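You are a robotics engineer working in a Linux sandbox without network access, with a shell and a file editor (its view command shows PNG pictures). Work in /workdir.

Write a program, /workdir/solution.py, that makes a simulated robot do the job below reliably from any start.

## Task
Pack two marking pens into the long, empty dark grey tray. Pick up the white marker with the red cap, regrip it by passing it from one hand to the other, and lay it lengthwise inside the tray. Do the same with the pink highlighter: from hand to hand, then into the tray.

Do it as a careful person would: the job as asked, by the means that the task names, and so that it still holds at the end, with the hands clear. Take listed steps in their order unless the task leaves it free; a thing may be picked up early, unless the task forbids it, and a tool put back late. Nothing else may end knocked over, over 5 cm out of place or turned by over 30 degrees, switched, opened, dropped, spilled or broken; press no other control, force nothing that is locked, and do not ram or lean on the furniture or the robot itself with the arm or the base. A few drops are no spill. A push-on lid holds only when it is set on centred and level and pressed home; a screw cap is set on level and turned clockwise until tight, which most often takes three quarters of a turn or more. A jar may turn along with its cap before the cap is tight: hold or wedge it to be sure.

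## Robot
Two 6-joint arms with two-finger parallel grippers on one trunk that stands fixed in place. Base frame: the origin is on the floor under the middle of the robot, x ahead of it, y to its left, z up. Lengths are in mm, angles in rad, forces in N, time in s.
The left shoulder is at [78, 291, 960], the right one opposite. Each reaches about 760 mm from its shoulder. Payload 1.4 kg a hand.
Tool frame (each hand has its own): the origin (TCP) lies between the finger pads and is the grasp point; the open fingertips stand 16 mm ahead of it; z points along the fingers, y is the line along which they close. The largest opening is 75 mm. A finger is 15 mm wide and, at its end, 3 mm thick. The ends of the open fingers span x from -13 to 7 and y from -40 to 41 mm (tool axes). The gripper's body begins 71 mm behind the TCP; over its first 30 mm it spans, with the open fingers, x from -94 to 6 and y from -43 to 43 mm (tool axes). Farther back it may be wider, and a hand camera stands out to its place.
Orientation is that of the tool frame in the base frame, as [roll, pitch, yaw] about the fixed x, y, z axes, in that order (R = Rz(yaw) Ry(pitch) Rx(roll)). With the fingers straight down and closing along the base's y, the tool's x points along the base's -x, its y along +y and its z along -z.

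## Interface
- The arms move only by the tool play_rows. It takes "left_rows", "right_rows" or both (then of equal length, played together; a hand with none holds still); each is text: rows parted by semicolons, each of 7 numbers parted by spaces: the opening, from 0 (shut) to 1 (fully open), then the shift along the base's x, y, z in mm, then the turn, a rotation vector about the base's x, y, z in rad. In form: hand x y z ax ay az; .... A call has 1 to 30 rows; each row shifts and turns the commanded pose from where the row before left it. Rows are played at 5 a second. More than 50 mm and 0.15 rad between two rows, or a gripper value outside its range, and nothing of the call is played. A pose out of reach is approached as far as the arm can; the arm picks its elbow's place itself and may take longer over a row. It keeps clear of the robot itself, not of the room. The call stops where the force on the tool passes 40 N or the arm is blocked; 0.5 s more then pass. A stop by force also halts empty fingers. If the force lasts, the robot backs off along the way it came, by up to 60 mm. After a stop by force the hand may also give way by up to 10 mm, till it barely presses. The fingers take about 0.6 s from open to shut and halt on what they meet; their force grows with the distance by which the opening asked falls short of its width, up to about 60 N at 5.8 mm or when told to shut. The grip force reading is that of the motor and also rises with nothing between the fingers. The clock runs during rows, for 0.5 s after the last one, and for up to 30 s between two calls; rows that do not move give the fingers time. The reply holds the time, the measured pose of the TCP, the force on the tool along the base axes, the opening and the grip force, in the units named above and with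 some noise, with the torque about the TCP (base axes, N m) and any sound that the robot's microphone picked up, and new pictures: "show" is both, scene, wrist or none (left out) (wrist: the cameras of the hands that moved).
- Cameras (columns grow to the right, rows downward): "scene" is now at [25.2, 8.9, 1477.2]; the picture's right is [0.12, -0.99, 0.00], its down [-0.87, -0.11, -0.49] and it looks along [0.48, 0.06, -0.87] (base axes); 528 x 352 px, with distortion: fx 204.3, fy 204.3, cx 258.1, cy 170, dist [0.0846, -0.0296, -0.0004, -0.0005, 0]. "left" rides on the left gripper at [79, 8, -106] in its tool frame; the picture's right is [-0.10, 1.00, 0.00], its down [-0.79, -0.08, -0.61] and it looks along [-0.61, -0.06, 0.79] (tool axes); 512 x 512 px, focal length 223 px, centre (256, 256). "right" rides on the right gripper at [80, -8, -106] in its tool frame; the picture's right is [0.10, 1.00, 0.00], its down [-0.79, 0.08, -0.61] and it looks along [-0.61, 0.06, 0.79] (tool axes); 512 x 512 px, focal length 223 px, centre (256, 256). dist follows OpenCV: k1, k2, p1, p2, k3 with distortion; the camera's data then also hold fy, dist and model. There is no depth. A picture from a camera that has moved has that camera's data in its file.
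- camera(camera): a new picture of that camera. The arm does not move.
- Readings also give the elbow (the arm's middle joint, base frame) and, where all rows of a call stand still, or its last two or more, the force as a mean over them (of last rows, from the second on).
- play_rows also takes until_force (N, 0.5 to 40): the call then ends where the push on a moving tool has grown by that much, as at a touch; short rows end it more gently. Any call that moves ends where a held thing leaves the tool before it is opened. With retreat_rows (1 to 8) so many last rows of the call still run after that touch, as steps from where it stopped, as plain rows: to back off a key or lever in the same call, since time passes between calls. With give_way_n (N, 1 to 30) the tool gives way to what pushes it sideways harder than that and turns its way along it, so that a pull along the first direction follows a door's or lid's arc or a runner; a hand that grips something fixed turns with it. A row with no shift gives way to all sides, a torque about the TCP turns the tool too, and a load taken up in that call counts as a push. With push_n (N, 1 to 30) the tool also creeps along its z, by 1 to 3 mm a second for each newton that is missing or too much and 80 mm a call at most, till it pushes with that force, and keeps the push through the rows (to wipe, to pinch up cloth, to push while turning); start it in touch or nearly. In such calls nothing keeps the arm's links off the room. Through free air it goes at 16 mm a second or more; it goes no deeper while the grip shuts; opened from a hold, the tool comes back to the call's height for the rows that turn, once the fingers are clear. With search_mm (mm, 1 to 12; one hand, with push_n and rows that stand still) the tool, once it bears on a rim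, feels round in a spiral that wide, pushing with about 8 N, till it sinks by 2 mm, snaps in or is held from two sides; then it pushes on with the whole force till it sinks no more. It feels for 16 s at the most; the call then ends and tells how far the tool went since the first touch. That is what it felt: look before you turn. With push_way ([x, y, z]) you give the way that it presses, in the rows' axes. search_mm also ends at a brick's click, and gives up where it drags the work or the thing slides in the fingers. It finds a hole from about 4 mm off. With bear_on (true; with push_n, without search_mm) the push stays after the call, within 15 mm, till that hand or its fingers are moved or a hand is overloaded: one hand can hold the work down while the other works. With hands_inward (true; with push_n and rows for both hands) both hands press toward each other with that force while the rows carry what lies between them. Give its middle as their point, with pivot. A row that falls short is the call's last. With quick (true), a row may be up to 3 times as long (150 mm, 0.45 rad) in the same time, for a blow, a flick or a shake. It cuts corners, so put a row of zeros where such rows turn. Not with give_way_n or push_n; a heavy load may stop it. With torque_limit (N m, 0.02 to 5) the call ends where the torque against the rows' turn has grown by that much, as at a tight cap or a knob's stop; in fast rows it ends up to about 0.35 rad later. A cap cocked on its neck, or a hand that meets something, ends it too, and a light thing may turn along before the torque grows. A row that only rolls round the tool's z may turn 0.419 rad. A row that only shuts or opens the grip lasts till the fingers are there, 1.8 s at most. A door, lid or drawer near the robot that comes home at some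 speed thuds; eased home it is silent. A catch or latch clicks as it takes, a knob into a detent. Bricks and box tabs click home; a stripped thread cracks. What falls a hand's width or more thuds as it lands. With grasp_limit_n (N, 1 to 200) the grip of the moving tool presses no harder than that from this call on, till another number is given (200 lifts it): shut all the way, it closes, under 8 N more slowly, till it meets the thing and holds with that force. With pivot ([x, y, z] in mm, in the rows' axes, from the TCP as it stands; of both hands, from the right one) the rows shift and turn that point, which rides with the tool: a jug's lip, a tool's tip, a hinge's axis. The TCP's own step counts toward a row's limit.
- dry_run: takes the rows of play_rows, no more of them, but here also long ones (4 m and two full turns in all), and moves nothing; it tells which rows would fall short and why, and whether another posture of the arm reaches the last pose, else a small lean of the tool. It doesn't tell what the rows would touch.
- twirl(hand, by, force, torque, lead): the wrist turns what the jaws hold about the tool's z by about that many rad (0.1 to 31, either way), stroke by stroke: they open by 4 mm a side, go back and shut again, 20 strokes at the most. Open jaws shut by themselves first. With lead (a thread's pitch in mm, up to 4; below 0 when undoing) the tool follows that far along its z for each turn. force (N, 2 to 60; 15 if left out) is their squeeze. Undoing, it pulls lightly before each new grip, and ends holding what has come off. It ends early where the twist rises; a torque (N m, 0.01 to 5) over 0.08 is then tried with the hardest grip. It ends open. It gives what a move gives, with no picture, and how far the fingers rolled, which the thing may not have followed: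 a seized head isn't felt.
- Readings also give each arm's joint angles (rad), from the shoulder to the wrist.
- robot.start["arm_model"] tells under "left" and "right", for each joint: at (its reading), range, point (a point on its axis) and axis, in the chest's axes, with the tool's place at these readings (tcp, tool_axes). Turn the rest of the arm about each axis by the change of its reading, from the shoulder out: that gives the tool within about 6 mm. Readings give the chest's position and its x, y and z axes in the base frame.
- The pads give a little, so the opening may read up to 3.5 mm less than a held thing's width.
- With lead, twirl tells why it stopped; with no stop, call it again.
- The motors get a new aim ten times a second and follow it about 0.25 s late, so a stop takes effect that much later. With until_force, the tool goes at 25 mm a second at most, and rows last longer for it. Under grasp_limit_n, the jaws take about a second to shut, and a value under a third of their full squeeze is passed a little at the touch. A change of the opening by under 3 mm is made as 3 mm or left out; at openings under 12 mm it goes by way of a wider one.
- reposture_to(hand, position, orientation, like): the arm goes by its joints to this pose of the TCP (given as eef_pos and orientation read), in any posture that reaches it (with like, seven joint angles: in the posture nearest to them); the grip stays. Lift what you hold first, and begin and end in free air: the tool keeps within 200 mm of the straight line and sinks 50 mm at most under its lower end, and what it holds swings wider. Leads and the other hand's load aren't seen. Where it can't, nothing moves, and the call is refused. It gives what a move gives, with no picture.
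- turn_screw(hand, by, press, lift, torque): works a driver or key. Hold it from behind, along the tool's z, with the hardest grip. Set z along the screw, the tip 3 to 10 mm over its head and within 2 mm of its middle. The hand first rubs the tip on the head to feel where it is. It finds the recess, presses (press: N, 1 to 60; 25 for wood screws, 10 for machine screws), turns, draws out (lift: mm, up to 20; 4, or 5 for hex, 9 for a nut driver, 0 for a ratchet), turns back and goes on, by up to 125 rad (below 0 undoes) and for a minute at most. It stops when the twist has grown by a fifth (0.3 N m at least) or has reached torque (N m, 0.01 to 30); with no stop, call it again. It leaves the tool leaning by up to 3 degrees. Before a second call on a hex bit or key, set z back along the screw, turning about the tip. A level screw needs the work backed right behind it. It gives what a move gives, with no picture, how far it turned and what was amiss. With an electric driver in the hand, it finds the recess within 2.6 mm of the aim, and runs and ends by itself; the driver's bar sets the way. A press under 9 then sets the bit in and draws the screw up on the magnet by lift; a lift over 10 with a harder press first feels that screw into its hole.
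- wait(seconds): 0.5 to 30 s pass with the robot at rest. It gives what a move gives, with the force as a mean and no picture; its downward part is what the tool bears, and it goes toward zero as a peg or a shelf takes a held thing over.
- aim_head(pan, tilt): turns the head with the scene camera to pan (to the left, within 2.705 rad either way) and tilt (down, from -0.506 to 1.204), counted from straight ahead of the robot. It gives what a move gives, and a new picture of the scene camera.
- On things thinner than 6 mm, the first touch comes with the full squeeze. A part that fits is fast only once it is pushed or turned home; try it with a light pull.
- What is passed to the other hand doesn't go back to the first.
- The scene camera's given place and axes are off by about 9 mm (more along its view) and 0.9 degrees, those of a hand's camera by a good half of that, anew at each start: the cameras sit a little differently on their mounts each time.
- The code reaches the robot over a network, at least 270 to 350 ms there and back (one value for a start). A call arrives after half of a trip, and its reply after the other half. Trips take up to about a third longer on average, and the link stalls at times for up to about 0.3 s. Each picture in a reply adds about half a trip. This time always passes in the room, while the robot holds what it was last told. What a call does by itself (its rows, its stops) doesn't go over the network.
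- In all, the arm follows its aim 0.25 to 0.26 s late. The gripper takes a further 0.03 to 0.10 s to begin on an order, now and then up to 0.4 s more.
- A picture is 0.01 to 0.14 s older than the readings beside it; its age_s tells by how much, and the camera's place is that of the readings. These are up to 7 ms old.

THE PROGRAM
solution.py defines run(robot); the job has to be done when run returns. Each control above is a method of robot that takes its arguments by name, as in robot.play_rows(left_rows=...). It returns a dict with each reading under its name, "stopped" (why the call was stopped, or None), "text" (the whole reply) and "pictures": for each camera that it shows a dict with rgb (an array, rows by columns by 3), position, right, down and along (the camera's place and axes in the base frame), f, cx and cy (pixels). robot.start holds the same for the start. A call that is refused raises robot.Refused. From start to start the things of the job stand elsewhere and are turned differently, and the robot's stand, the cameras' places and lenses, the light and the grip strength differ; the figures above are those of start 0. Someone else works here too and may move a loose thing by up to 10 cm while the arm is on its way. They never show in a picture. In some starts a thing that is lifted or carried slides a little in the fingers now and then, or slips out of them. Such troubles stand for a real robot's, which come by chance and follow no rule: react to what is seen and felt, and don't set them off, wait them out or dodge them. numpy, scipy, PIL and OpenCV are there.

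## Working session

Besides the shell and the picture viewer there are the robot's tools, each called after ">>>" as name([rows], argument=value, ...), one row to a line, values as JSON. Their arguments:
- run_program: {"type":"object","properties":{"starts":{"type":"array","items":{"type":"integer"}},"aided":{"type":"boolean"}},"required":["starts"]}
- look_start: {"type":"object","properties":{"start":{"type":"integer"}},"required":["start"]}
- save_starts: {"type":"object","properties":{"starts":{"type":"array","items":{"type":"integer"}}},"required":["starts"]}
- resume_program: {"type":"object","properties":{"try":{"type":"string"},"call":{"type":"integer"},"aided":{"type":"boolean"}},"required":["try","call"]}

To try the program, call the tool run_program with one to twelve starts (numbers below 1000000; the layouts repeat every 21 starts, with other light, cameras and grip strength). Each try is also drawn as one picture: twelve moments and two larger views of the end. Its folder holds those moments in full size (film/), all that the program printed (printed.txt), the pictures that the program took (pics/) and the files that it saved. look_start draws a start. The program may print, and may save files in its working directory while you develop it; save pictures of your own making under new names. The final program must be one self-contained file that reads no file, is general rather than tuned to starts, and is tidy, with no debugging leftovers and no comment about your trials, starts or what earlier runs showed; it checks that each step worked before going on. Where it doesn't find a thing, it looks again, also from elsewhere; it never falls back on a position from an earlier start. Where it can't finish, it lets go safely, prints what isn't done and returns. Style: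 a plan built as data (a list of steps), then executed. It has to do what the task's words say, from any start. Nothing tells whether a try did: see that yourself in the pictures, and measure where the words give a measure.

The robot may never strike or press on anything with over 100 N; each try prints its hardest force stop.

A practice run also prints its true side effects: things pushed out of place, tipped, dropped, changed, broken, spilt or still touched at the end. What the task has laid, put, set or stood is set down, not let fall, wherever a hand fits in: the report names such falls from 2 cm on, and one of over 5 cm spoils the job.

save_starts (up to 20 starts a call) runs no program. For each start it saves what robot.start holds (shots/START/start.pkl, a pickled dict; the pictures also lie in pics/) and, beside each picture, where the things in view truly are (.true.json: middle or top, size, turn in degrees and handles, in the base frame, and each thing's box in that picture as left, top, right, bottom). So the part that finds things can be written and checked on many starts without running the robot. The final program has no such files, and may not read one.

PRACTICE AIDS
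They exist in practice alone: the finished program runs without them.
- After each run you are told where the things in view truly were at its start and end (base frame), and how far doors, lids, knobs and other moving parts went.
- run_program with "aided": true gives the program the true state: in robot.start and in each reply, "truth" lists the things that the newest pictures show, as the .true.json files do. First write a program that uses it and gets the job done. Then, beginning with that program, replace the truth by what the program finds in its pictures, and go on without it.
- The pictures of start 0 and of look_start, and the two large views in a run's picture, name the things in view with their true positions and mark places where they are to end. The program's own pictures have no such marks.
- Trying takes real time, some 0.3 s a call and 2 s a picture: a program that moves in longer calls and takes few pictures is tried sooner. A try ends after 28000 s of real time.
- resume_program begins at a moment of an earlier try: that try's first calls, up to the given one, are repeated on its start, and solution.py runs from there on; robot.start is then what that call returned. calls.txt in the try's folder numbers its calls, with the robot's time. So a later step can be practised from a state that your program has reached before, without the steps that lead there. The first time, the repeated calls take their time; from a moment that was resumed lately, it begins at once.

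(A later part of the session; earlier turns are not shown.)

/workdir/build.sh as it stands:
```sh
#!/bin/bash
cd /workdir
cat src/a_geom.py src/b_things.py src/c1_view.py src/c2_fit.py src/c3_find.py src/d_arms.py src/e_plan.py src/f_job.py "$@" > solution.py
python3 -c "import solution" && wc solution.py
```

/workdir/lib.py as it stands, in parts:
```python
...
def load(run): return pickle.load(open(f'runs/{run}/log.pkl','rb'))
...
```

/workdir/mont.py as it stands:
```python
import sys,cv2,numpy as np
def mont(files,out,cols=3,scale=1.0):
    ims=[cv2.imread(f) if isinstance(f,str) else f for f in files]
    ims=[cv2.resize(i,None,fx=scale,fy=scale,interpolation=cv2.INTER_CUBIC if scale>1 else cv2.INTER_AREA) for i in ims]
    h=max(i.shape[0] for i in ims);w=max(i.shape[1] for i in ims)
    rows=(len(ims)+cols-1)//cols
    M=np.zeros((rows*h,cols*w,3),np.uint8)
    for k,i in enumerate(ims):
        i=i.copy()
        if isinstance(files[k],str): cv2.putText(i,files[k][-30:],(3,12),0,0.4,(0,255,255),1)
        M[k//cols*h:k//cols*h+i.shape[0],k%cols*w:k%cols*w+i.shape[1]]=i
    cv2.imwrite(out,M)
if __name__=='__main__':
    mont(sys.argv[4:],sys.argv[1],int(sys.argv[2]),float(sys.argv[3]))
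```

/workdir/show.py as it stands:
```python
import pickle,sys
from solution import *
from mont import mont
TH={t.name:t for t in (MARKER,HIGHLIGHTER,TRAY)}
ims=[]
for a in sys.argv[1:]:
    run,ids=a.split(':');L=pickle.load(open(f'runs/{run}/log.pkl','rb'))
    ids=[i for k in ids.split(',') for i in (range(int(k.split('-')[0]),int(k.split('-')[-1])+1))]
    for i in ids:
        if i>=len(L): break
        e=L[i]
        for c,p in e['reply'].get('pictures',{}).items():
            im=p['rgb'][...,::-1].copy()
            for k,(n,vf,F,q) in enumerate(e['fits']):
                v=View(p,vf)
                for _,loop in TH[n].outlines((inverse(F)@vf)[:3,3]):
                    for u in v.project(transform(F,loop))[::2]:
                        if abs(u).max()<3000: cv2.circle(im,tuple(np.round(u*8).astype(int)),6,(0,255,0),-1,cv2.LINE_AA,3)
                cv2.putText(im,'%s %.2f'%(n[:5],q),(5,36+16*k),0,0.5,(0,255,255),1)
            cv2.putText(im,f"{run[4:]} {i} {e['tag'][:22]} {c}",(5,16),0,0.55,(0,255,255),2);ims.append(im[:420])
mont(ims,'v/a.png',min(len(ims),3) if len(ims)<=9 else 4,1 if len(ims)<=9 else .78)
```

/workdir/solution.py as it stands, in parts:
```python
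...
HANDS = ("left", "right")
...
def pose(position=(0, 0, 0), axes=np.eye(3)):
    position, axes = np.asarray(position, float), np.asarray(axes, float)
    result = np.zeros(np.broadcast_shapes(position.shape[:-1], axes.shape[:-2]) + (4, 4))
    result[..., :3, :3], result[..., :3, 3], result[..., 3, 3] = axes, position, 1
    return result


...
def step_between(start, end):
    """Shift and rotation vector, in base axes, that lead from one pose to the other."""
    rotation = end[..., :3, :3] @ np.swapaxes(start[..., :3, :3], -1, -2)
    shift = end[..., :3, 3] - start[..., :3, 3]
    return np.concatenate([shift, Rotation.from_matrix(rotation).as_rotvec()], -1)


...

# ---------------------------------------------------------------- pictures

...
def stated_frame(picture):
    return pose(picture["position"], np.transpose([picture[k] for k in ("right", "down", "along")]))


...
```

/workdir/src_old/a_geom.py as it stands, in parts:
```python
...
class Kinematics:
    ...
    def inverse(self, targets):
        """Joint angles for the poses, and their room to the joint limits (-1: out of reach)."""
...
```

```bash
cd /workdir && grep -m1 -B12 SETBACK runs/008_start12/trace.txt | cut -c1-180; echo; tail -n 38 runs/008_start0/trace.txt | cut -c1-190; echo; tail -n 21 runs/008_start9/trace.txt | cut -c1-190
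```

```text
       fit white [ 450.2 -256.8  756.8] yaw -40 tilt 2 d [-0.9  1.6 -0.9] q 0.73 seen 0.89 | off -31 pitch -5 depth 8.8 y 1.0
17 37.9 pick_up/_grasp r [ 469.2 -280.2  764.8] [-40.  -1.  -7.] F [-2.1, -0.8, 6.2] gap 19.2  
18 39.8 pick_up r [ 472.3 -276.4  823.1] [-40.  -0.  -7.] F [-0.2, -1.4, -2.1] gap 19.2  
19 camera {'camera': 'right'} [('mark', 451.0, -260.0, 816.0, -42.0, 0), ('craf', 540.0, -57.0, 759.0, 84.0, 0), ('high', 566.0, 155.0, 758.0, -169.0, 0)]
       fit white [ 449.8 -256.6  815. ] yaw -39 tilt 3 d [ 1.1 -0.2 -0.1] q 0.84 seen 0.67 | off -30 pitch -4 depth 9.3 y 1.2
20 44.9 hand_over r [ 469.8 -205.7  810.1] [ 0. 62. -4.] F [-4.3, 2.0, 1.2] gap 18.9  
21 camera {'camera': 'right'} [('mark', 446.0, -203.0, 816.0, 0.0, 63), ('craf', 540.0, -57.0, 759.0, 84.0, 0), ('high', 566.0, 155.0, 758.0, -169.0, 0)]
       fit white [ 439.4 -200.3  808.1] yaw 1 tilt 1 d [-0.   0.1  0.9] q 0.68 seen 0.66 | off -30 pitch -4 depth 9.5 y 1.4
22 51.2 hand_over l [403.2 -74.  874.7] [  1. -62. -29.] F [-1.9, 2.8, 2.2] gap 75.1  
23 52.9 hand_over/_close_in l [ 404.2 -136.1  842.7] [  1. -62. -30.] F [-2.7, 3.7, 2.9] gap 59.9  
24 camera {'camera': 'left'} [('mark', 446.0, -204.0, 816.0, 0.0, 63), ('craf', 540.0, -57.0, 759.0, 84.0, 0), ('high', 566.0, 155.0, 758.0, -169.0, 0)]
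       fit white [ 439.4 -200.6  807.4] yaw 1 tilt -0 d [0. 0. 0.] q 0.00 seen 1.00 | off 28 pitch -30 depth -59.6 y 0.6
!!! SETBACK the left hand does not see the white marker that it is to take

       fit pink  [552.   20.4 833.5] yaw 148 tilt -3 d [-0.2 -0.2  0.5] q 0.90 seen 0.74 | off -28 pitch -2 depth 13.1 y 0.1
       find tray [581.5  62.7 752. ] yaw 151 tilt 0 d [15.2 34.  -6.7] q 0.83 seen 0.36 
       find white [567.2  27.5 760.3] yaw 147 tilt 0 d [ 13.7 -17.9   2.2] q 1.00 seen 0.11 | in tray [-4.2 37.8  8.2] yaw -4 tilt -0
72 150.2 lay_in_tray/_close_in r [557.4  77.7 782.8] [152. -24.  -3.] F [0.8, 2.1, 0.6] gap 15.8  
73 camera {'camera': 'right'} [('mark', 537.0, 12.0, 762.0, -32.0, 162), ('craf', 565.0, 25.0, 759.0, -32.0, 0), ('high', 573.0, 65.0, 783.0, 149.0, 148)]
       fit pink  [583.3  65.2 779.7] yaw 152 tilt 0 d [ 0.1  0.1 -0.7] q 0.92 seen 0.74 | off -28 pitch -2 depth 12.3 y 0.1
       find tray [565.2  67.1 758.9] yaw 153 tilt 0 d [-16.3   4.4   0.2] q 0.27 seen 0.73 
!!! SETBACK the tray is not seen where it was
74 158.1 find/_search_views r [ 471.  -318.3  844.7] [ 4. -0.  1.] F [-4.2, 0.5, -0.6] gap 15.8  
75 159.3 find/_search_views r [ 468.9 -328.6  845. ] [0. 0. 1.] F [2.7, 0.5, -1.4] gap 15.8  
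76 aim_head {'pan': 0.0, 'tilt': 0.95} [('mark', 537.0, 11.0, 762.0, -32.0, 162), ('craf', 564.0, 23.0, 759.0, -32.0, 0), ('high', 441.0, -326.0, 841.0, -3.0, 122)]
       places tray 0.57 [560.   28.  758.7] yaw 150 tilt 0; 0.31 [ 574.  -413.   758.7] yaw 172 tilt 0; 0.28 [ 511.  -588.   758.7] yaw 158 tilt 0; (155.0, 700)
77 aim_head {'pan': 0.5, 'tilt': 0.9} [('mark', 537.0, 11.0, 762.0, -32.0, 162), ('craf', 564.0, 23.0, 759.0, -32.0, 0), ('high', 441.0, -326.0, 841.0, -3.0, 122)]
       places tray 0.57 [560.   28.  758.7] yaw 150 tilt 0; 0.31 [ 595.  -406.   758.7] yaw 128 tilt 0; 0.25 [ 518.  -616.   758.7] yaw 172 tilt 0; (155.0, 700)
78 aim_head {'pan': -0.5, 'tilt': 0.9} [('mark', 537.0, 11.0, 762.0, -32.0, 162), ('craf', 564.0, 23.0, 759.0, -32.0, 0), ('high', 441.0, -326.0, 841.0, -3.0, 122)]
       places tray 0.62 [560.   28.  758.7] yaw 150 tilt 0; 0.35 [ 574.  -406.   758.7] yaw 0 tilt 0; 0.27 [ 511.  -546.   758.7] yaw 158 tilt 0; (155.0, 700)
79 172.5 lay_in_tray/_close_in r [528.6  24.5 849.9] [146. -14.  -3.] F [0.2, 0.0, -0.3] gap 15.8  
80 173.8 lay_in_tray/_close_in r [531.2  33.  850.1] [150. -14.  -3.] F [-5.0, -5.2, -1.2] gap 15.8  
81 camera {'camera': 'right'} [('mark', 537.0, 11.0, 762.0, -32.0, 162), ('craf', 564.0, 23.0, 759.0, -32.0, 0), ('high', 549.0, 18.0, 849.0, 146.0, 138)]
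       fit pink  [556.3  19.  847.2] yaw 150 tilt 1 d [-0.2 -0.2  0.4] q 0.82 seen 0.73 | off -28 pitch -2 depth 12.9 y 0.0
       find tray [567.1  25.5 755.6] yaw 151 tilt 0 d [ 7.1 -2.5 -3.1] q 0.75 seen 0.56 
       find white [541.5   8.9 763.3] yaw -28 tilt 1 d [-11.   18.4  -0.8] q 0.94 seen 0.95 | in tray [14.3 27.   7.3] yaw -179 tilt 1
82 178.1 lay_in_tray/_close_in r [542.2  43.9 775.4] [151. -12.  -3.] F [7.8, 4.3, -3.0] gap 15.8  
83 camera {'camera': 'right'} [('mark', 537.0, 11.0, 762.0, -32.0, 162), ('craf', 564.0, 23.0, 759.0, -32.0, 0), ('high', 569.0, 35.0, 790.0, 148.0, 140)]
       fit pink  [567.6  30.5 771.8] yaw 151 tilt 1 d [ 0.   0.  -0.4] q 0.88 seen 0.73 | off -28 pitch -2 depth 12.4 y -0.0
       find tray [554.3  13.4 737.2] yaw 151 tilt 2 d [-12.7 -12.1 -21.5] q 0.76 seen 0.45 
       find white [529.8  -2.4 744.7] yaw -28 tilt -2 d [ 0.6  0.8 -1.4] q 0.93 seen 0.75 | in tray [14.1 25.9  6. ] yaw -179 tilt 0
84 182.7 lay_in_tray/_put_down r [547.5  47.5 774.9] [151. -17.  -2.] F [-12.0, -8.5, 6.0] gap 15.8  
85 184.5 lay_in_tray/_put_down r [551.6  50.8 788.3] [151. -18.  -2.] F [7.4, 5.2, -1.8] gap 15.8  
86 186.0 lay_in_tray/_put_down r [552.5  51.  788.7] [151. -18.  -2.] F [1.5, 1.6, -1.5] gap 26.7  
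87 187.5 lay_in_tray/_put_down r [549.3  48.3 838.6] [151. -17.  -3.] F [11.8, 8.0, -0.1] gap 26.7  
88 191.8 inspect r [530.3  23.1 864.4] [ 77. -13. -16.] F [-2.6, -1.0, -0.4] gap 74.9  
89 194.1 inspect r [528.6  15.8 859.1] [ 53. -16. -19.] F [-7.4, -6.3, -3.6] gap 74.9  
90 camera {'camera': 'right'} [('mark', 548.0, 18.0, 762.0, -31.0, 162), ('craf', 576.0, 30.0, 759.0, -32.0, 0), ('high', 587.0, 67.0, 762.0, 147.0, 126)]
       find tray [577.3  23.  753.6] yaw 152 tilt 1 d [23.   9.6 -5.1] q 0.72 seen 0.99 
       find pink  [586.6  58.8 754.5] yaw 150 tilt 0 d [ 1.7 21.6 -0.9] q 0.95 seen 1.00 | in tray [  8.8 -35.8   2.6] yaw -2 tilt -1
       find white [550.3   7.9 757.3] yaw -29 tilt 1 d [-2.5  0.8 -3.9] q 0.95 seen 1.00 | in tray [16.6 26.3  2. ] yaw 179 tilt 2
91 202.1 withdraw/_park r [ 281.5 -445.4  952.6] [-0. -1. -1.] F [-2.3, 2.2, -2.1] gap 74.9  

       find white [542.6  11.9 771.9] yaw -20 tilt 3 d [-0.1 -0.2 -0.9] q 0.93 seen 1.00 | in tray [-2.  27.1  3.7] yaw 178 tilt 0
70 129.2 lay_in_tray/_close_in r [580.5  37.2 807. ] [-17.  17. -31.] F [-8.7, -4.8, 0.6] gap 14.7  
71 camera {'camera': 'right'} [('mark', 542.0, 5.0, 762.0, -23.0, 145), ('craf', 548.0, 29.0, 759.0, 159.0, 0), ('high', 557.0, 38.0, 797.0, 159.0, 108)]
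       fit pink  [552.3  46.  805. ] yaw 162 tilt -4 d [-0.2 -0.3 -0.1] q 0.94 seen 0.54 | off -35 pitch -28 depth 14.4 y -0.3
       find tray [560.5  29.6 765.5] yaw 162 tilt -2 d [11.4 -8.8  6.8] q 0.82 seen 0.47 
       find white [540.7  10.2 770.7] yaw -20 tilt 4 d [-13.    7.2   4.5] q 0.93 seen 0.90 | in tray [12.5 23.8  8.4] yaw 178 tilt 1
72 132.9 lay_in_tray/_close_in r [588.8  25.4 800.4] [-18.  16. -30.] F [-7.4, -4.3, 0.1] gap 14.7  
73 camera {'camera': 'right'} [('mark', 542.0, 5.0, 762.0, -23.0, 145), ('craf', 548.0, 29.0, 759.0, 159.0, 0), ('high', 565.0, 27.0, 791.0, 158.0, 109)]
       fit pink  [560.7  34.5 799.2] yaw 161 tilt -2 d [-0.1 -0.3 -0.1] q 0.94 seen 0.54 | off -35 pitch -28 depth 14.4 y -0.4
       find tray [567.8  28.7 766.2] yaw 162 tilt -2 d [ 7.3 -0.9  7.5] q 0.71 seen 0.53 
       find white [538.8  10.5 770. ] yaw -20 tilt 4 d [-9.4  0.5 -3.9] q 0.95 seen 0.68 | in tray [21.7 26.4  4.9] yaw 178 tilt 2
74 137.4 lay_in_tray/_put_down r [608.   40.2 781.3] [-17.  22. -32.] F [0.5, 0.1, 4.5] gap 14.7  
75 138.6 lay_in_tray/_put_down r [608.8  40.3 782.7] [-17.  22. -32.] F [6.8, 3.4, 1.3] gap 14.7  
76 140.0 lay_in_tray/_put_down r [610.9  41.9 784.9] [-17.  23. -32.] F [4.5, 2.2, 1.5] gap 26.7  
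77 141.8 lay_in_tray/_put_down r [611.6  41.9 852.3] [-17.  24. -32.] F [-8.1, -4.5, -0.8] gap 26.7  
78 143.9 inspect r [524.   29.9 887. ] [-18.   5. -33.] F [7.6, 4.7, 0.9] gap 75.0  
79 camera {'camera': 'right'} [('mark', 551.0, 5.0, 762.0, -23.0, 145), ('craf', 557.0, 29.0, 759.0, 159.0, 0), ('high', 589.0, 50.0, 762.0, 159.0, 179)]
       find tray [555.9  40.8 770.1] yaw 162 tilt -1 d [-12.   12.1  11.4] q 0.79 seen 0.80 
       find pink  [581.2  63.6 777.6] yaw 163 tilt -0 d [20.4  7.2  5.6] q 0.89 seen 1.00 | in tray [-17.4 -29.1   8.5] yaw 1 tilt 0
       find white [549.   15.5 773.7] yaw -20 tilt 3 d [12.2 -6.8 -5.7] q 0.93 seen 1.00 | in tray [-1.2 26.3  2.5] yaw 178 tilt 2
80 152.3 withdraw/_park r [ 278.5 -448.2  945.2] [ 0. -0.  1.] F [-3.0, 2.5, -0.9] gap 75.0  
```

```bash
cd /workdir && python3 show.py 008_start12:3,21,24 008_start0:69-83 008_start9:69-73
```

```text
(no output)
```

View /workdir/v/a.png

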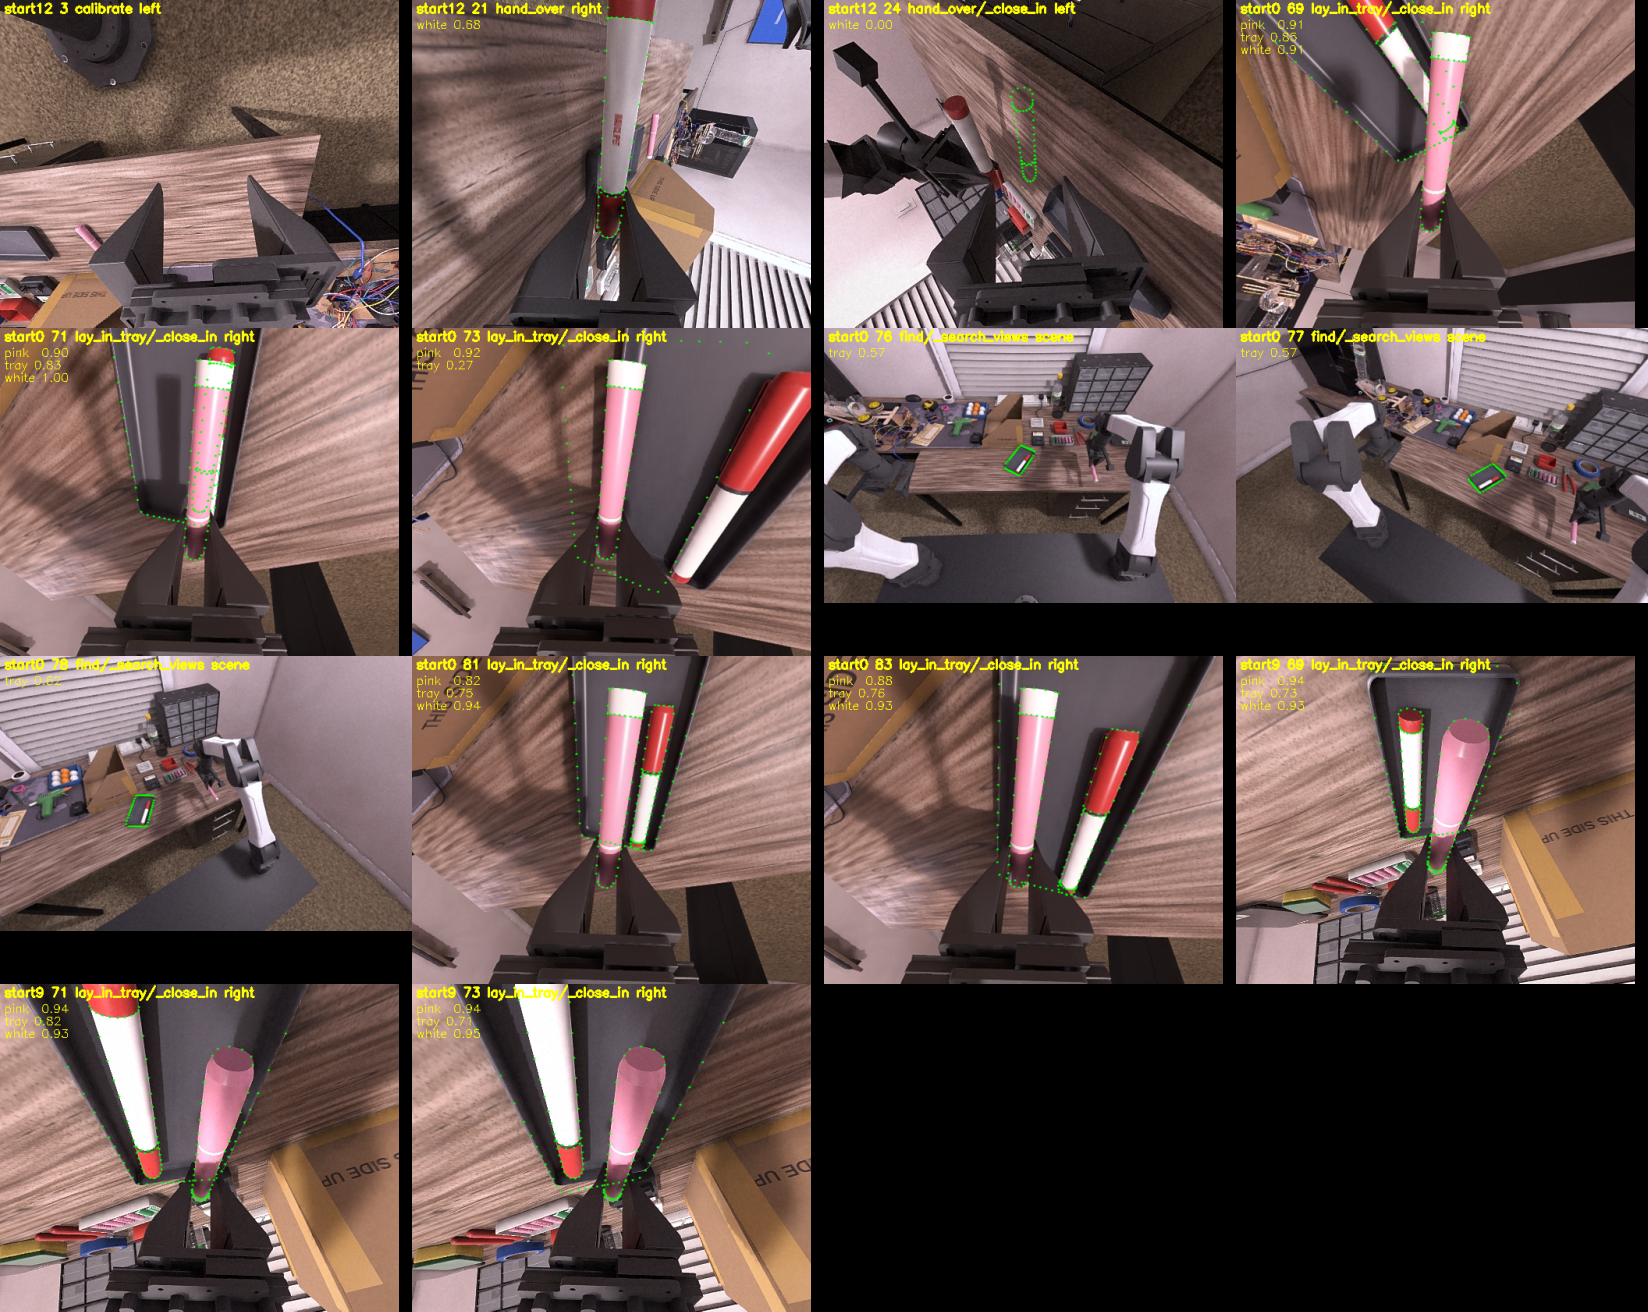

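```bash
cd /workdir && cat > w5.py <<'E'
import pickle,sys,glob
from solution import *
NM={'white marker':'marker pen','pink highlighter':'highlighter','tray':'craft stick tray'}
def tool(r,h): return pose(r[h+'_eef_pos'],Rotation.from_euler('xyz',r[h+'_orientation']).as_matrix())
for f in sorted(glob.glob('runs/008*/log.pkl')):
    L=pickle.load(open(f,'rb'));o={'left':'','right':''}
    for i,e in enumerate(L[:95]):
        r=e['reply']
        if e.get('call')=='camera' and e['fits']:
            h=e['args']['camera'];n,vf,F,q=e['fits'][0];t=[k for k in r['truth'] if k['name']==NM[n]]
            if t and q>.3 and not (i>30 and 'start12' in f): o[h]+=' %s%d(%d %d %d)'%(e['tag'][0],i,*np.round(F[:3,3]-t[0]['centre']))
    for h in o: print(f[9:16],h[0],o[h])
E
python3 w5.py; python3 - <<'E'
import pickle
L=pickle.load(open('/workdir/runs/008_start0/log.pkl','rb'))
for i in (68,70,72,80,82,84,85): r=L[i]['reply'];print(i,r['right_eef_pos'],r['right_joint angles'],r['right_force'],r['right_elbow'])
L=pickle.load(open('/workdir/runs/008_start12/log.pkl','rb'))
for i in (22,23): r=L[i]['reply'];print(i,r['left_eef_pos'],r['left_joint angles'],r['left_force'])
E
```

```text
start0/ l  h24(-2 6 0) h26(0 7 0) h28(1 8 -1) l34(-1 6 -1) l36(-15 17 -15) i42(-5 4 -1) p44(-5 -1 -4) p46(-3 0 -6) p48(1 2 -9) p51(0 4 -7) h53(1 1 -4)
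start0/ r  p12(1 -3 -6) p14(2 -3 -6) p16(2 -2 -7) p19(2 -1 -6) h21(5 1 -9) h56(5 2 -6) h58(8 3 -8) h60(7 2 -7) l67(8 -6 0) l69(5 -4 -2) l71(21 8 15) l73(10 0 -3) l81(7 1 -2) l83(-1 -4 -18) i90(1 -7 -5)
start1/ l  h24(2 1 -3) h26(1 3 -1) h28(3 3 -2) l34(1 3 -4) l36(1 2 -3) i42(-7 5 -1) p44(-6 -2 2) p46(-3 -2 -4) p49(-5 -4 -1) p51(-3 -3 0) p53(-1 0 1) p56(-1 -2 1) h58(3 4 6)
start1/ r  p12(12 7 0) p14(6 3 1) p16(3 4 0) p19(3 4 2) h21(-24 1 -13) h61(-8 18 24) h63(-9 19 28) h65(-15 20 27) h67(-14 17 25) l73(-3 16 11) l75(-9 19 16) i81(11 23 10)
start12 l 
start12 r  p12(1 -1 -1) p14(-1 0 -1) p16(-2 1 -2) p19(-1 3 -1) h21(-7 3 -8) h28(-6 3 -6)
start15 l  h24(-9 -5 12) h26(-7 -6 11) h28(-6 -7 11) l34(-1 -2 6) l36(-2 -6 7) i42(1 -8 7) p44(1 -5 3) p46(1 -6 2) p48(0 -4 1) p51(2 -2 0) h53(-3 4 5)
start15 r  p12(1 1 2) p14(1 -2 3) p16(0 1 2) p19(0 -2 3) h21(0 -1 0) h56(0 4 6) h58(-2 3 6) h60(-2 3 5) l66(1 1 6) l68(-2 4 6) i74(3 3 7)
start17 l  h24(1 -3 -1) h26(1 -4 0) h28(1 -4 2) l34(0 2 1) l36(1 0 2) i42(4 0 1) p44(1 1 -2) p46(0 -1 -3) p48(0 0 -2) p51(1 0 -1) h53(0 -1 -4)
start17 r  p12(0 7 -1) p14(0 4 -1) p16(-1 3 -1) p19(-1 4 0) h21(-3 -3 4) h56(-6 12 11) h58(-7 8 12) h60(-5 10 10) h62(-8 11 11) l68(-9 -3 -8) l70(-1 7 5) l72(0 7 7) i78(-5 5 -4) i80(1 11 5)
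start2/ l  h28(-6 -6 10) h30(-6 -5 10) h32(-6 -5 10) l38(4 -4 7) l40(3 -3 6) i46(4 -9 2) p48(4 -1 2) p50(3 -2 1) p52(2 0 0) p55(1 0 -1) h57(-2 4 1)
start2/ r  p11(-1 3 0) p13(1 3 -5) p16(0 1 -1) p18(1 1 -1) p20(2 0 -2) p23(1 -1 -1) h25(0 -7 5) h60(2 5 1) h62(-3 0 2) h64(-3 -1 3) l70(4 2 1) l72(2 -2 -19) i78(-2 4 3)
start4/ l  h28(-4 -8 14) h30(-4 -9 15) h32(-5 -8 15) l38(3 -8 10) l40(1 -6 7) i46(8 -9 6) p48(3 1 2) p50(1 -2 3) p52(-1 -3 1) p55(0 -2 0) h57(-4 1 -4)
start4/ r  p11(-1 2 1) p13(3 2 -1) p16(-1 2 2) p18(-1 -1 3) p20(-2 -1 1) p23(-1 0 2) h25(-1 -4 6) h60(-5 0 6) h62(-6 -1 7) h64(-5 1 6) l70(5 0 6) l72(3 -1 6) i78(3 6 5)
start5/ l  h23(1 -1 -2) h25(2 -1 -2) h27(3 -1 -1) l33(2 4 -1) l35(2 2 0) l37(1 2 0) i43(-2 7 2) p45(-5 2 1) p47(-2 1 0) p50(-5 1 0) p52(-3 1 -1) p54(-1 2 -3) p57(-1 4 -1) h59(2 3 -5)
start5/ r  p11(2 3 -2) p13(5 3 6) p15(3 1 3) p18(3 3 3) h20(-4 1 3) h62(-5 5 9) h64(-6 4 10) h66(-6 4 10) l72(-3 6 4) l74(-3 7 3) i80(0 10 6)
start6/ l  h24(-8 -3 7) h26(-8 -4 8) h28(-9 -4 9) l34(2 -7 6) l36(-1 -6 4) i42(5 -9 6) p44(5 0 4) p46(2 0 5) p48(0 0 3) p51(0 -2 4) h53(-5 2 4)
start6/ r  p12(-5 1 8) p14(-3 2 3) p16(-7 3 3) p19(2 -2 0) h21(1 -1 1) h56(-1 2 3) h58(-1 0 2) h60(-2 2 1) l66(-1 -1 1) l68(-2 1 1) i74(-3 3 2)
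start7/ l  h24(1 -1 -5) h26(2 0 -5) h28(4 1 -6) l34(1 4 -1) l36(2 7 0) l38(1 5 -1) i44(-4 8 0) p46(-4 8 -6) p48(0 4 -4) p50(0 3 -5) p52(0 2 -4) p55(2 4 -4) p65(-1 1 -5) p67(2 1 -4) p69(4 3 -3) p72(9 1 2) h74(3 1 4)
start7/ r  p12(1 2 1) p14(0 3 1) p16(-1 1 0) p19(-1 1 1) h21(-6 7 8) h77(0 19 12) h79(-6 10 18) h81(-7 11 17) h83(-7 10 16) l89(5 5 11) l91(3 3 8)
start8/ l  h23(-6 1 9) h25(-4 1 8) h27(-4 1 8) l33(-3 -3 5) l35(-4 -5 6) i41(-3 -6 0) p43(-1 -3 3) p45(-2 -3 2) p47(-2 -2 1) p50(-1 0 0) h52(-1 3 2)
start8/ r  p11(-10 1 -4) p13(-4 2 -6) p15(-2 4 -6) p18(1 2 -7) h20(6 2 -7) h55(3 -1 -10) h57(4 -1 -8) h59(5 0 -7) l65(3 -5 2) l67(5 -6 2) l69(1 -6 -2) l71(2 -8 0) i77(-1 -9 -1)
start9/ l  h23(2 -3 4) h25(1 -4 4) h27(0 -2 4) l33(0 -2 3) l35(1 0 3) i41(0 1 2) p43(-3 0 4) p45(-3 1 4) p47(-4 0 2) p50(-5 2 2) h52(-6 4 -2)
start9/ r  p11(-1 4 1) p13(-3 6 0) p15(-3 4 0) p18(-4 4 1) h20(-6 2 -8) h55(4 24 5) h57(1 12 12) h59(-7 10 11) h61(-10 13 11) h63(-12 12 12) l69(-5 7 7) l71(-5 8 8) l73(-4 8 8) i79(-1 12 11)
68 [487.7, 47.2, 845.7] [0.679, 1.288, 0.0, 0.297, 1.372, 1.316, -1.253] [-3.1, -3.6, 1.2] [273.1, -128.1, 1033.0]
70 [527.2, 35.1, 834.6] [0.668, 1.037, 0.0, 0.885, 0.962, 1.484, -1.92] [-9.9, -7.8, -0.8] [254.1, -147.1, 1094.0]
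72 [557.4, 77.7, 782.8] [0.658, 1.251, 0.0, 0.71, 0.806, 1.361, -1.958] [0.8, 2.1, 0.6] [274.1, -135.0, 1042.9]
80 [531.2, 33.0, 850.1] [0.646, 1.119, 0.0, 0.651, 1.161, 1.431, -1.957] [-5.0, -5.2, -1.2] [266.2, -145.0, 1074.8]
82 [542.2, 43.9, 775.4] [0.648, 1.389, 0.0, 0.4, 1.175, 1.431, -1.977] [7.8, 4.3, -3.0] [283.0, -131.0, 1008.0]
84 [547.5, 47.5, 774.9] [0.642, 1.255, 0.0, 0.693, 0.942, 1.414, -1.981] [-12.0, -8.5, 6.0] [277.1, -137.9, 1042.1]
85 [551.6, 50.8, 788.3] [0.641, 1.251, 0.0, 0.653, 0.969, 1.408, -1.981] [7.4, 5.2, -1.8] [276.9, -137.9, 1042.9]
22 [403.2, -74.0, 874.7] [0.653, 0.545, 0.0, 2.194, -0.726, 1.267, 1.176] [-1.9, 2.8, 2.2]
23 [404.2, -136.1, 842.7] [0.773, 0.742, 0.0, 2.004, -0.745, 1.381, 1.227] [-2.7, 3.7, 2.9]
```

```bash
cd /workdir && cat > w6.py <<'E'
import pickle,sys,glob
from solution import *
def tool(r,h): return pose(r[h+'_eef_pos'],Rotation.from_euler('xyz',r[h+'_orientation']).as_matrix())
D=[]
for f in sorted(glob.glob('runs/008*/log.pkl')):
    L=pickle.load(open(f,'rb'));r=L[0]['reply'];M={h:inverse(tool(r,h))@stated_frame(r['pictures'][h]) for h in HANDS}
    for i,e in enumerate(L[:95]):
        r=e['reply']
        if e.get('call')=='camera':
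            h=e['args']['camera'];T=stated_frame(r['pictures'][h])@inverse(M[h]);d=step_between(tool(r,h),T);D.append(np.linalg.norm(d[:3]))
            if D[-1]>2.5: print(f[9:16],i,h,e['tag'],d[:3],np.degrees(d[3:]),r[h+'_joint angles'],len(L[i-1]['args'][h+'_rows'].split(';')))
print(np.percentile(D,[50,90]))
L=pickle.load(open('runs/008_start0/log.pkl','rb'))
print(L[82]['args']['right_rows'].replace(';','\n'));print(L[82]['reply']['text'])
E
python3 w6.py
```

```text
start0/ 36 left lay_in_tray/_close_in [ 0.5 -0.2 -4.1] [-0.   0.   0.1] [0.518, 1.41, 0.0, 0.34, 1.066, 1.529, 0.009] 5
start0/ 69 right lay_in_tray/_close_in [-3.4 -2.6 -3.7] [-0.8  1.1  0.1] [0.679, 1.288, 0.0, 0.297, 1.372, 1.316, -1.253] 17
start0/ 83 right lay_in_tray/_close_in [3.4 2.1 2.6] [ 0.6 -0.7  0. ] [0.648, 1.389, 0.0, 0.4, 1.175, 1.431, -1.977] 4
start0/ 90 right inspect [1.8 1.5 3.4] [ 0.5 -0.4 -0. ] [0.667, 1.143, 0.0, 0.576, 1.028, 1.733, -0.337] 7
start1/ 21 right hand_over [ 2.5 -0.3  3.4] [-0.  -0.8 -0.2] [-0.031, 1.08, 0.0, 1.272, 0.644, 0.508, 0.143] 19
start17 34 left lay_in_tray/_close_in [ 2.  -1.   2.6] [-0.4 -0.7  0. ] [0.651, 1.016, 0.0, 0.833, 1.194, 1.344, -1.038] 25
start2/ 38 left lay_in_tray/_close_in [-1.3  1.5 -2.6] [0.3 0.4 0.1] [0.55, 1.075, 0.0, 0.672, 1.171, 1.382, -1.012] 23
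start4/ 38 left lay_in_tray/_close_in [-1.9  1.7 -2. ] [ 0.4  0.3 -0.1] [0.52, 0.991, 0.0, 0.819, 1.141, 1.272, -1.026] 23
start5/ 11 right pick_up/_close_in [4.6 0.1 6.4] [ 0.2 -1.1  0. ] [-0.012, 1.159, 0.0, 0.52, 1.302, 1.656, 1.559] 20
start6/ 34 left lay_in_tray/_close_in [-1.2  1.4 -2.7] [0.4 0.4 0. ] [0.66, 1.072, 0.0, 0.679, 1.087, 1.354, -0.618] 21
start7/ 72 left pick_up [-2.7  0.  -3.5] [0.  0.6 0. ] [0.227, 1.267, 0.0, 0.457, 1.161, 1.674, 1.634] 5
start7/ 89 right lay_in_tray/_close_in [-1.4 -0.9 -2.3] [-0.3  0.4  0.1] [0.517, 1.002, 0.0, 0.819, 1.122, 1.225, -1.127] 23
start8/ 67 right lay_in_tray/_close_in [2.8 1.6 2.2] [ 0.2 -0.4  0. ] [0.586, 0.915, 0.0, 1.255, 0.766, 1.501, -0.623] 5
[0.5 1. ]
0.00000 7.32807 5.98448 -16.35959 0.00649 -0.01246 0.00622
0.00000 6.77525 5.72084 -23.43725 0.00072 -0.00606 0.00826
0.00000 2.46875 2.31172 -18.59334 -0.00616 0.00436 0.00603
0.00000 0.00000 0.00000 0.00000 0.00000 0.00000 0.00000
time: 178.1
left_eef_pos: [281.4, 450.9, 951.3]
left_orientation: [-3.136, -0.003, -3.141]
left_force: [-1.1, -0.8, -0.7]
left_torque: [0.0, -0.04, 0.03]
left_finger_gap: 74.9
left_grip_force: 0.1
left_joint angles: [-0.518, 0.138, 0.0, 1.792, 1.218, 1.567, -0.518]
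left_elbow: [109.1, 328.0, 1220.9]
right_eef_pos: [542.2, 43.9, 775.4]
right_orientation: [-2.924, 0.056, -0.497]
right_force: [7.8, 4.3, -3.0]
right_torque: [-0.06, 0.07, -0.03]
right_finger_gap: 15.8
right_grip_force: 60.1
right_joint angles: [0.648, 1.389, 0.0, 0.4, 1.175, 1.431, -1.977]
right_elbow: [283.0, -131.0, 1008.0]
right joints allow a turn about the tool's z of: [0.0, 0.0]
chest position: [0.0, 0.0, 960.1]
chest axes: [[1.0, 0.0, 0.0], [0.0, 1.0, 0.0], [0.0, 0.0, 1.0]]
head pan, tilt: [-0.497, 0.902]
```

```bash
cd /workdir && sed -n 80,85p runs/008_start0/calls.txt | cut -c1-150; cat > /tmp/x.py <<'E'

def run(robot):
    for k in range(7):
        r=robot.camera(camera='right') if k==0 else robot.play_rows(right_rows='0 0 0 0 0 0 0',show='wrist')
        p=r['pictures']['right']
        print(r.get('time'),r.get('right_eef_pos'),r.get('right_joint angles'),p['position'],p.get('age_s'),[t['centre'] for t in r['truth'] if t['name']=='highlighter'])
E
./build.sh /tmp/x.py
```

```text
80 173.8 s play_rows
81 174.2 s camera
82 178.1 s play_rows
83 178.5 s camera
84 182.7 s play_rows
85 184.5 s play_rows
 1050  5343 48028 solution.py
```

>>> resume_program(try="008_start0", call=82, aided=true)

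```text
start 0: the program ran to its end; ended at 187 s after 7 calls; force stops 0; side effects: highlighter is still touched; picture: runs/009_start0/film.png
truly, at the start (base frame, mm): marker pen middle [588.0, -122.0, 759.0], turned 41.0 degrees; craft stick tray middle [553.0, 31.0, 759.0], turned -31.0 degrees; highlighter middle [600.0, 225.0, 758.0], turned 20.0 degrees
truly, at the end (base frame, mm): marker pen middle [537.0, 11.0, 762.0], turned -32.0 degrees; craft stick tray middle [564.0, 23.0, 759.0], turned -32.0 degrees; highlighter middle [558.0, 28.0, 774.0], turned 148.0 degrees; battery tester middle [725.0, -85.0, 767.0], turned -90.0 degrees; target box middle [783.0, 130.0, 851.0], turned -90.0 degrees; rechargeable AA battery middle [710.0, -180.0, 761.0], turned 0.0 degrees; rechargeable AA battery middle [710.0, -200.0, 761.0], turned 0.0 degrees; 9 volt adapter middle [722.0, 295.0, 776.0], turned -90.0 degrees; AA battery middle [710.0, -220.0, 761.0], turned 0.0 degrees; battery tray middle [710.0, -230.0, 760.0], turned -90.0 degrees; AA battery middle [710.0, -240.0, 761.0], turned 0.0 degrees; AA battery middle [710.0, -260.0, 761.0], turned 0.0 degrees; battery charger middle [870.0, -85.0, 766.0], turned -90.0 degrees; AA battery middle [710.0, -280.0, 761.0], turned 0.0 degrees; dead battery tub middle [810.0, -230.0, 770.0], turned -90.0 degrees; adapter cord middle [655.0, 484.0, 752.0]
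truly, parts that move: top drawer unit drawer slides from 0 (shut) to 455 (open) mm: 0 at the start, 0 to 0 on the way, 0 at the end
None None None [612.2  -9.5 879.6] 0.134 [[569.0, 35.0, 790.0]]
179.9 [544.4, 45.2, 775.5] [0.648, 1.391, 0.0, 0.4, 1.164, 1.429, -1.979] [611.2  -9.9 876.9] 0.114 [[559.0, 27.0, 774.0]]
181.2 [544.4, 45.3, 775.5] [0.648, 1.391, 0.0, 0.4, 1.164, 1.429, -1.979] [611.2  -9.8 876.9] 0.11 [[559.0, 27.0, 774.0]]
182.4 [544.4, 45.3, 775.6] [0.648, 1.391, 0.0, 0.4, 1.164, 1.429, -1.979] [611.2  -9.8 877. ] 0.133 [[559.0, 28.0, 774.0]]
183.7 [544.3, 45.3, 775.6] [0.648, 1.389, 0.0, 0.4, 1.164, 1.429, -1.979] [611.1  -9.8 877. ] 0.108 [[558.0, 28.0, 774.0]]
185.0 [544.3, 45.3, 775.6] [0.648, 1.389, 0.0, 0.401, 1.164, 1.429, -1.979] [611.1  -9.8 877. ] 0.108 [[558.0, 28.0, 774.0]]
186.3 [544.3, 45.3, 775.7] [0.648, 1.389, 0.0, 0.401, 1.164, 1.429, -1.979] [611.1  -9.7 877.1] 0.127 [[558.0, 28.0, 774.0]]
```

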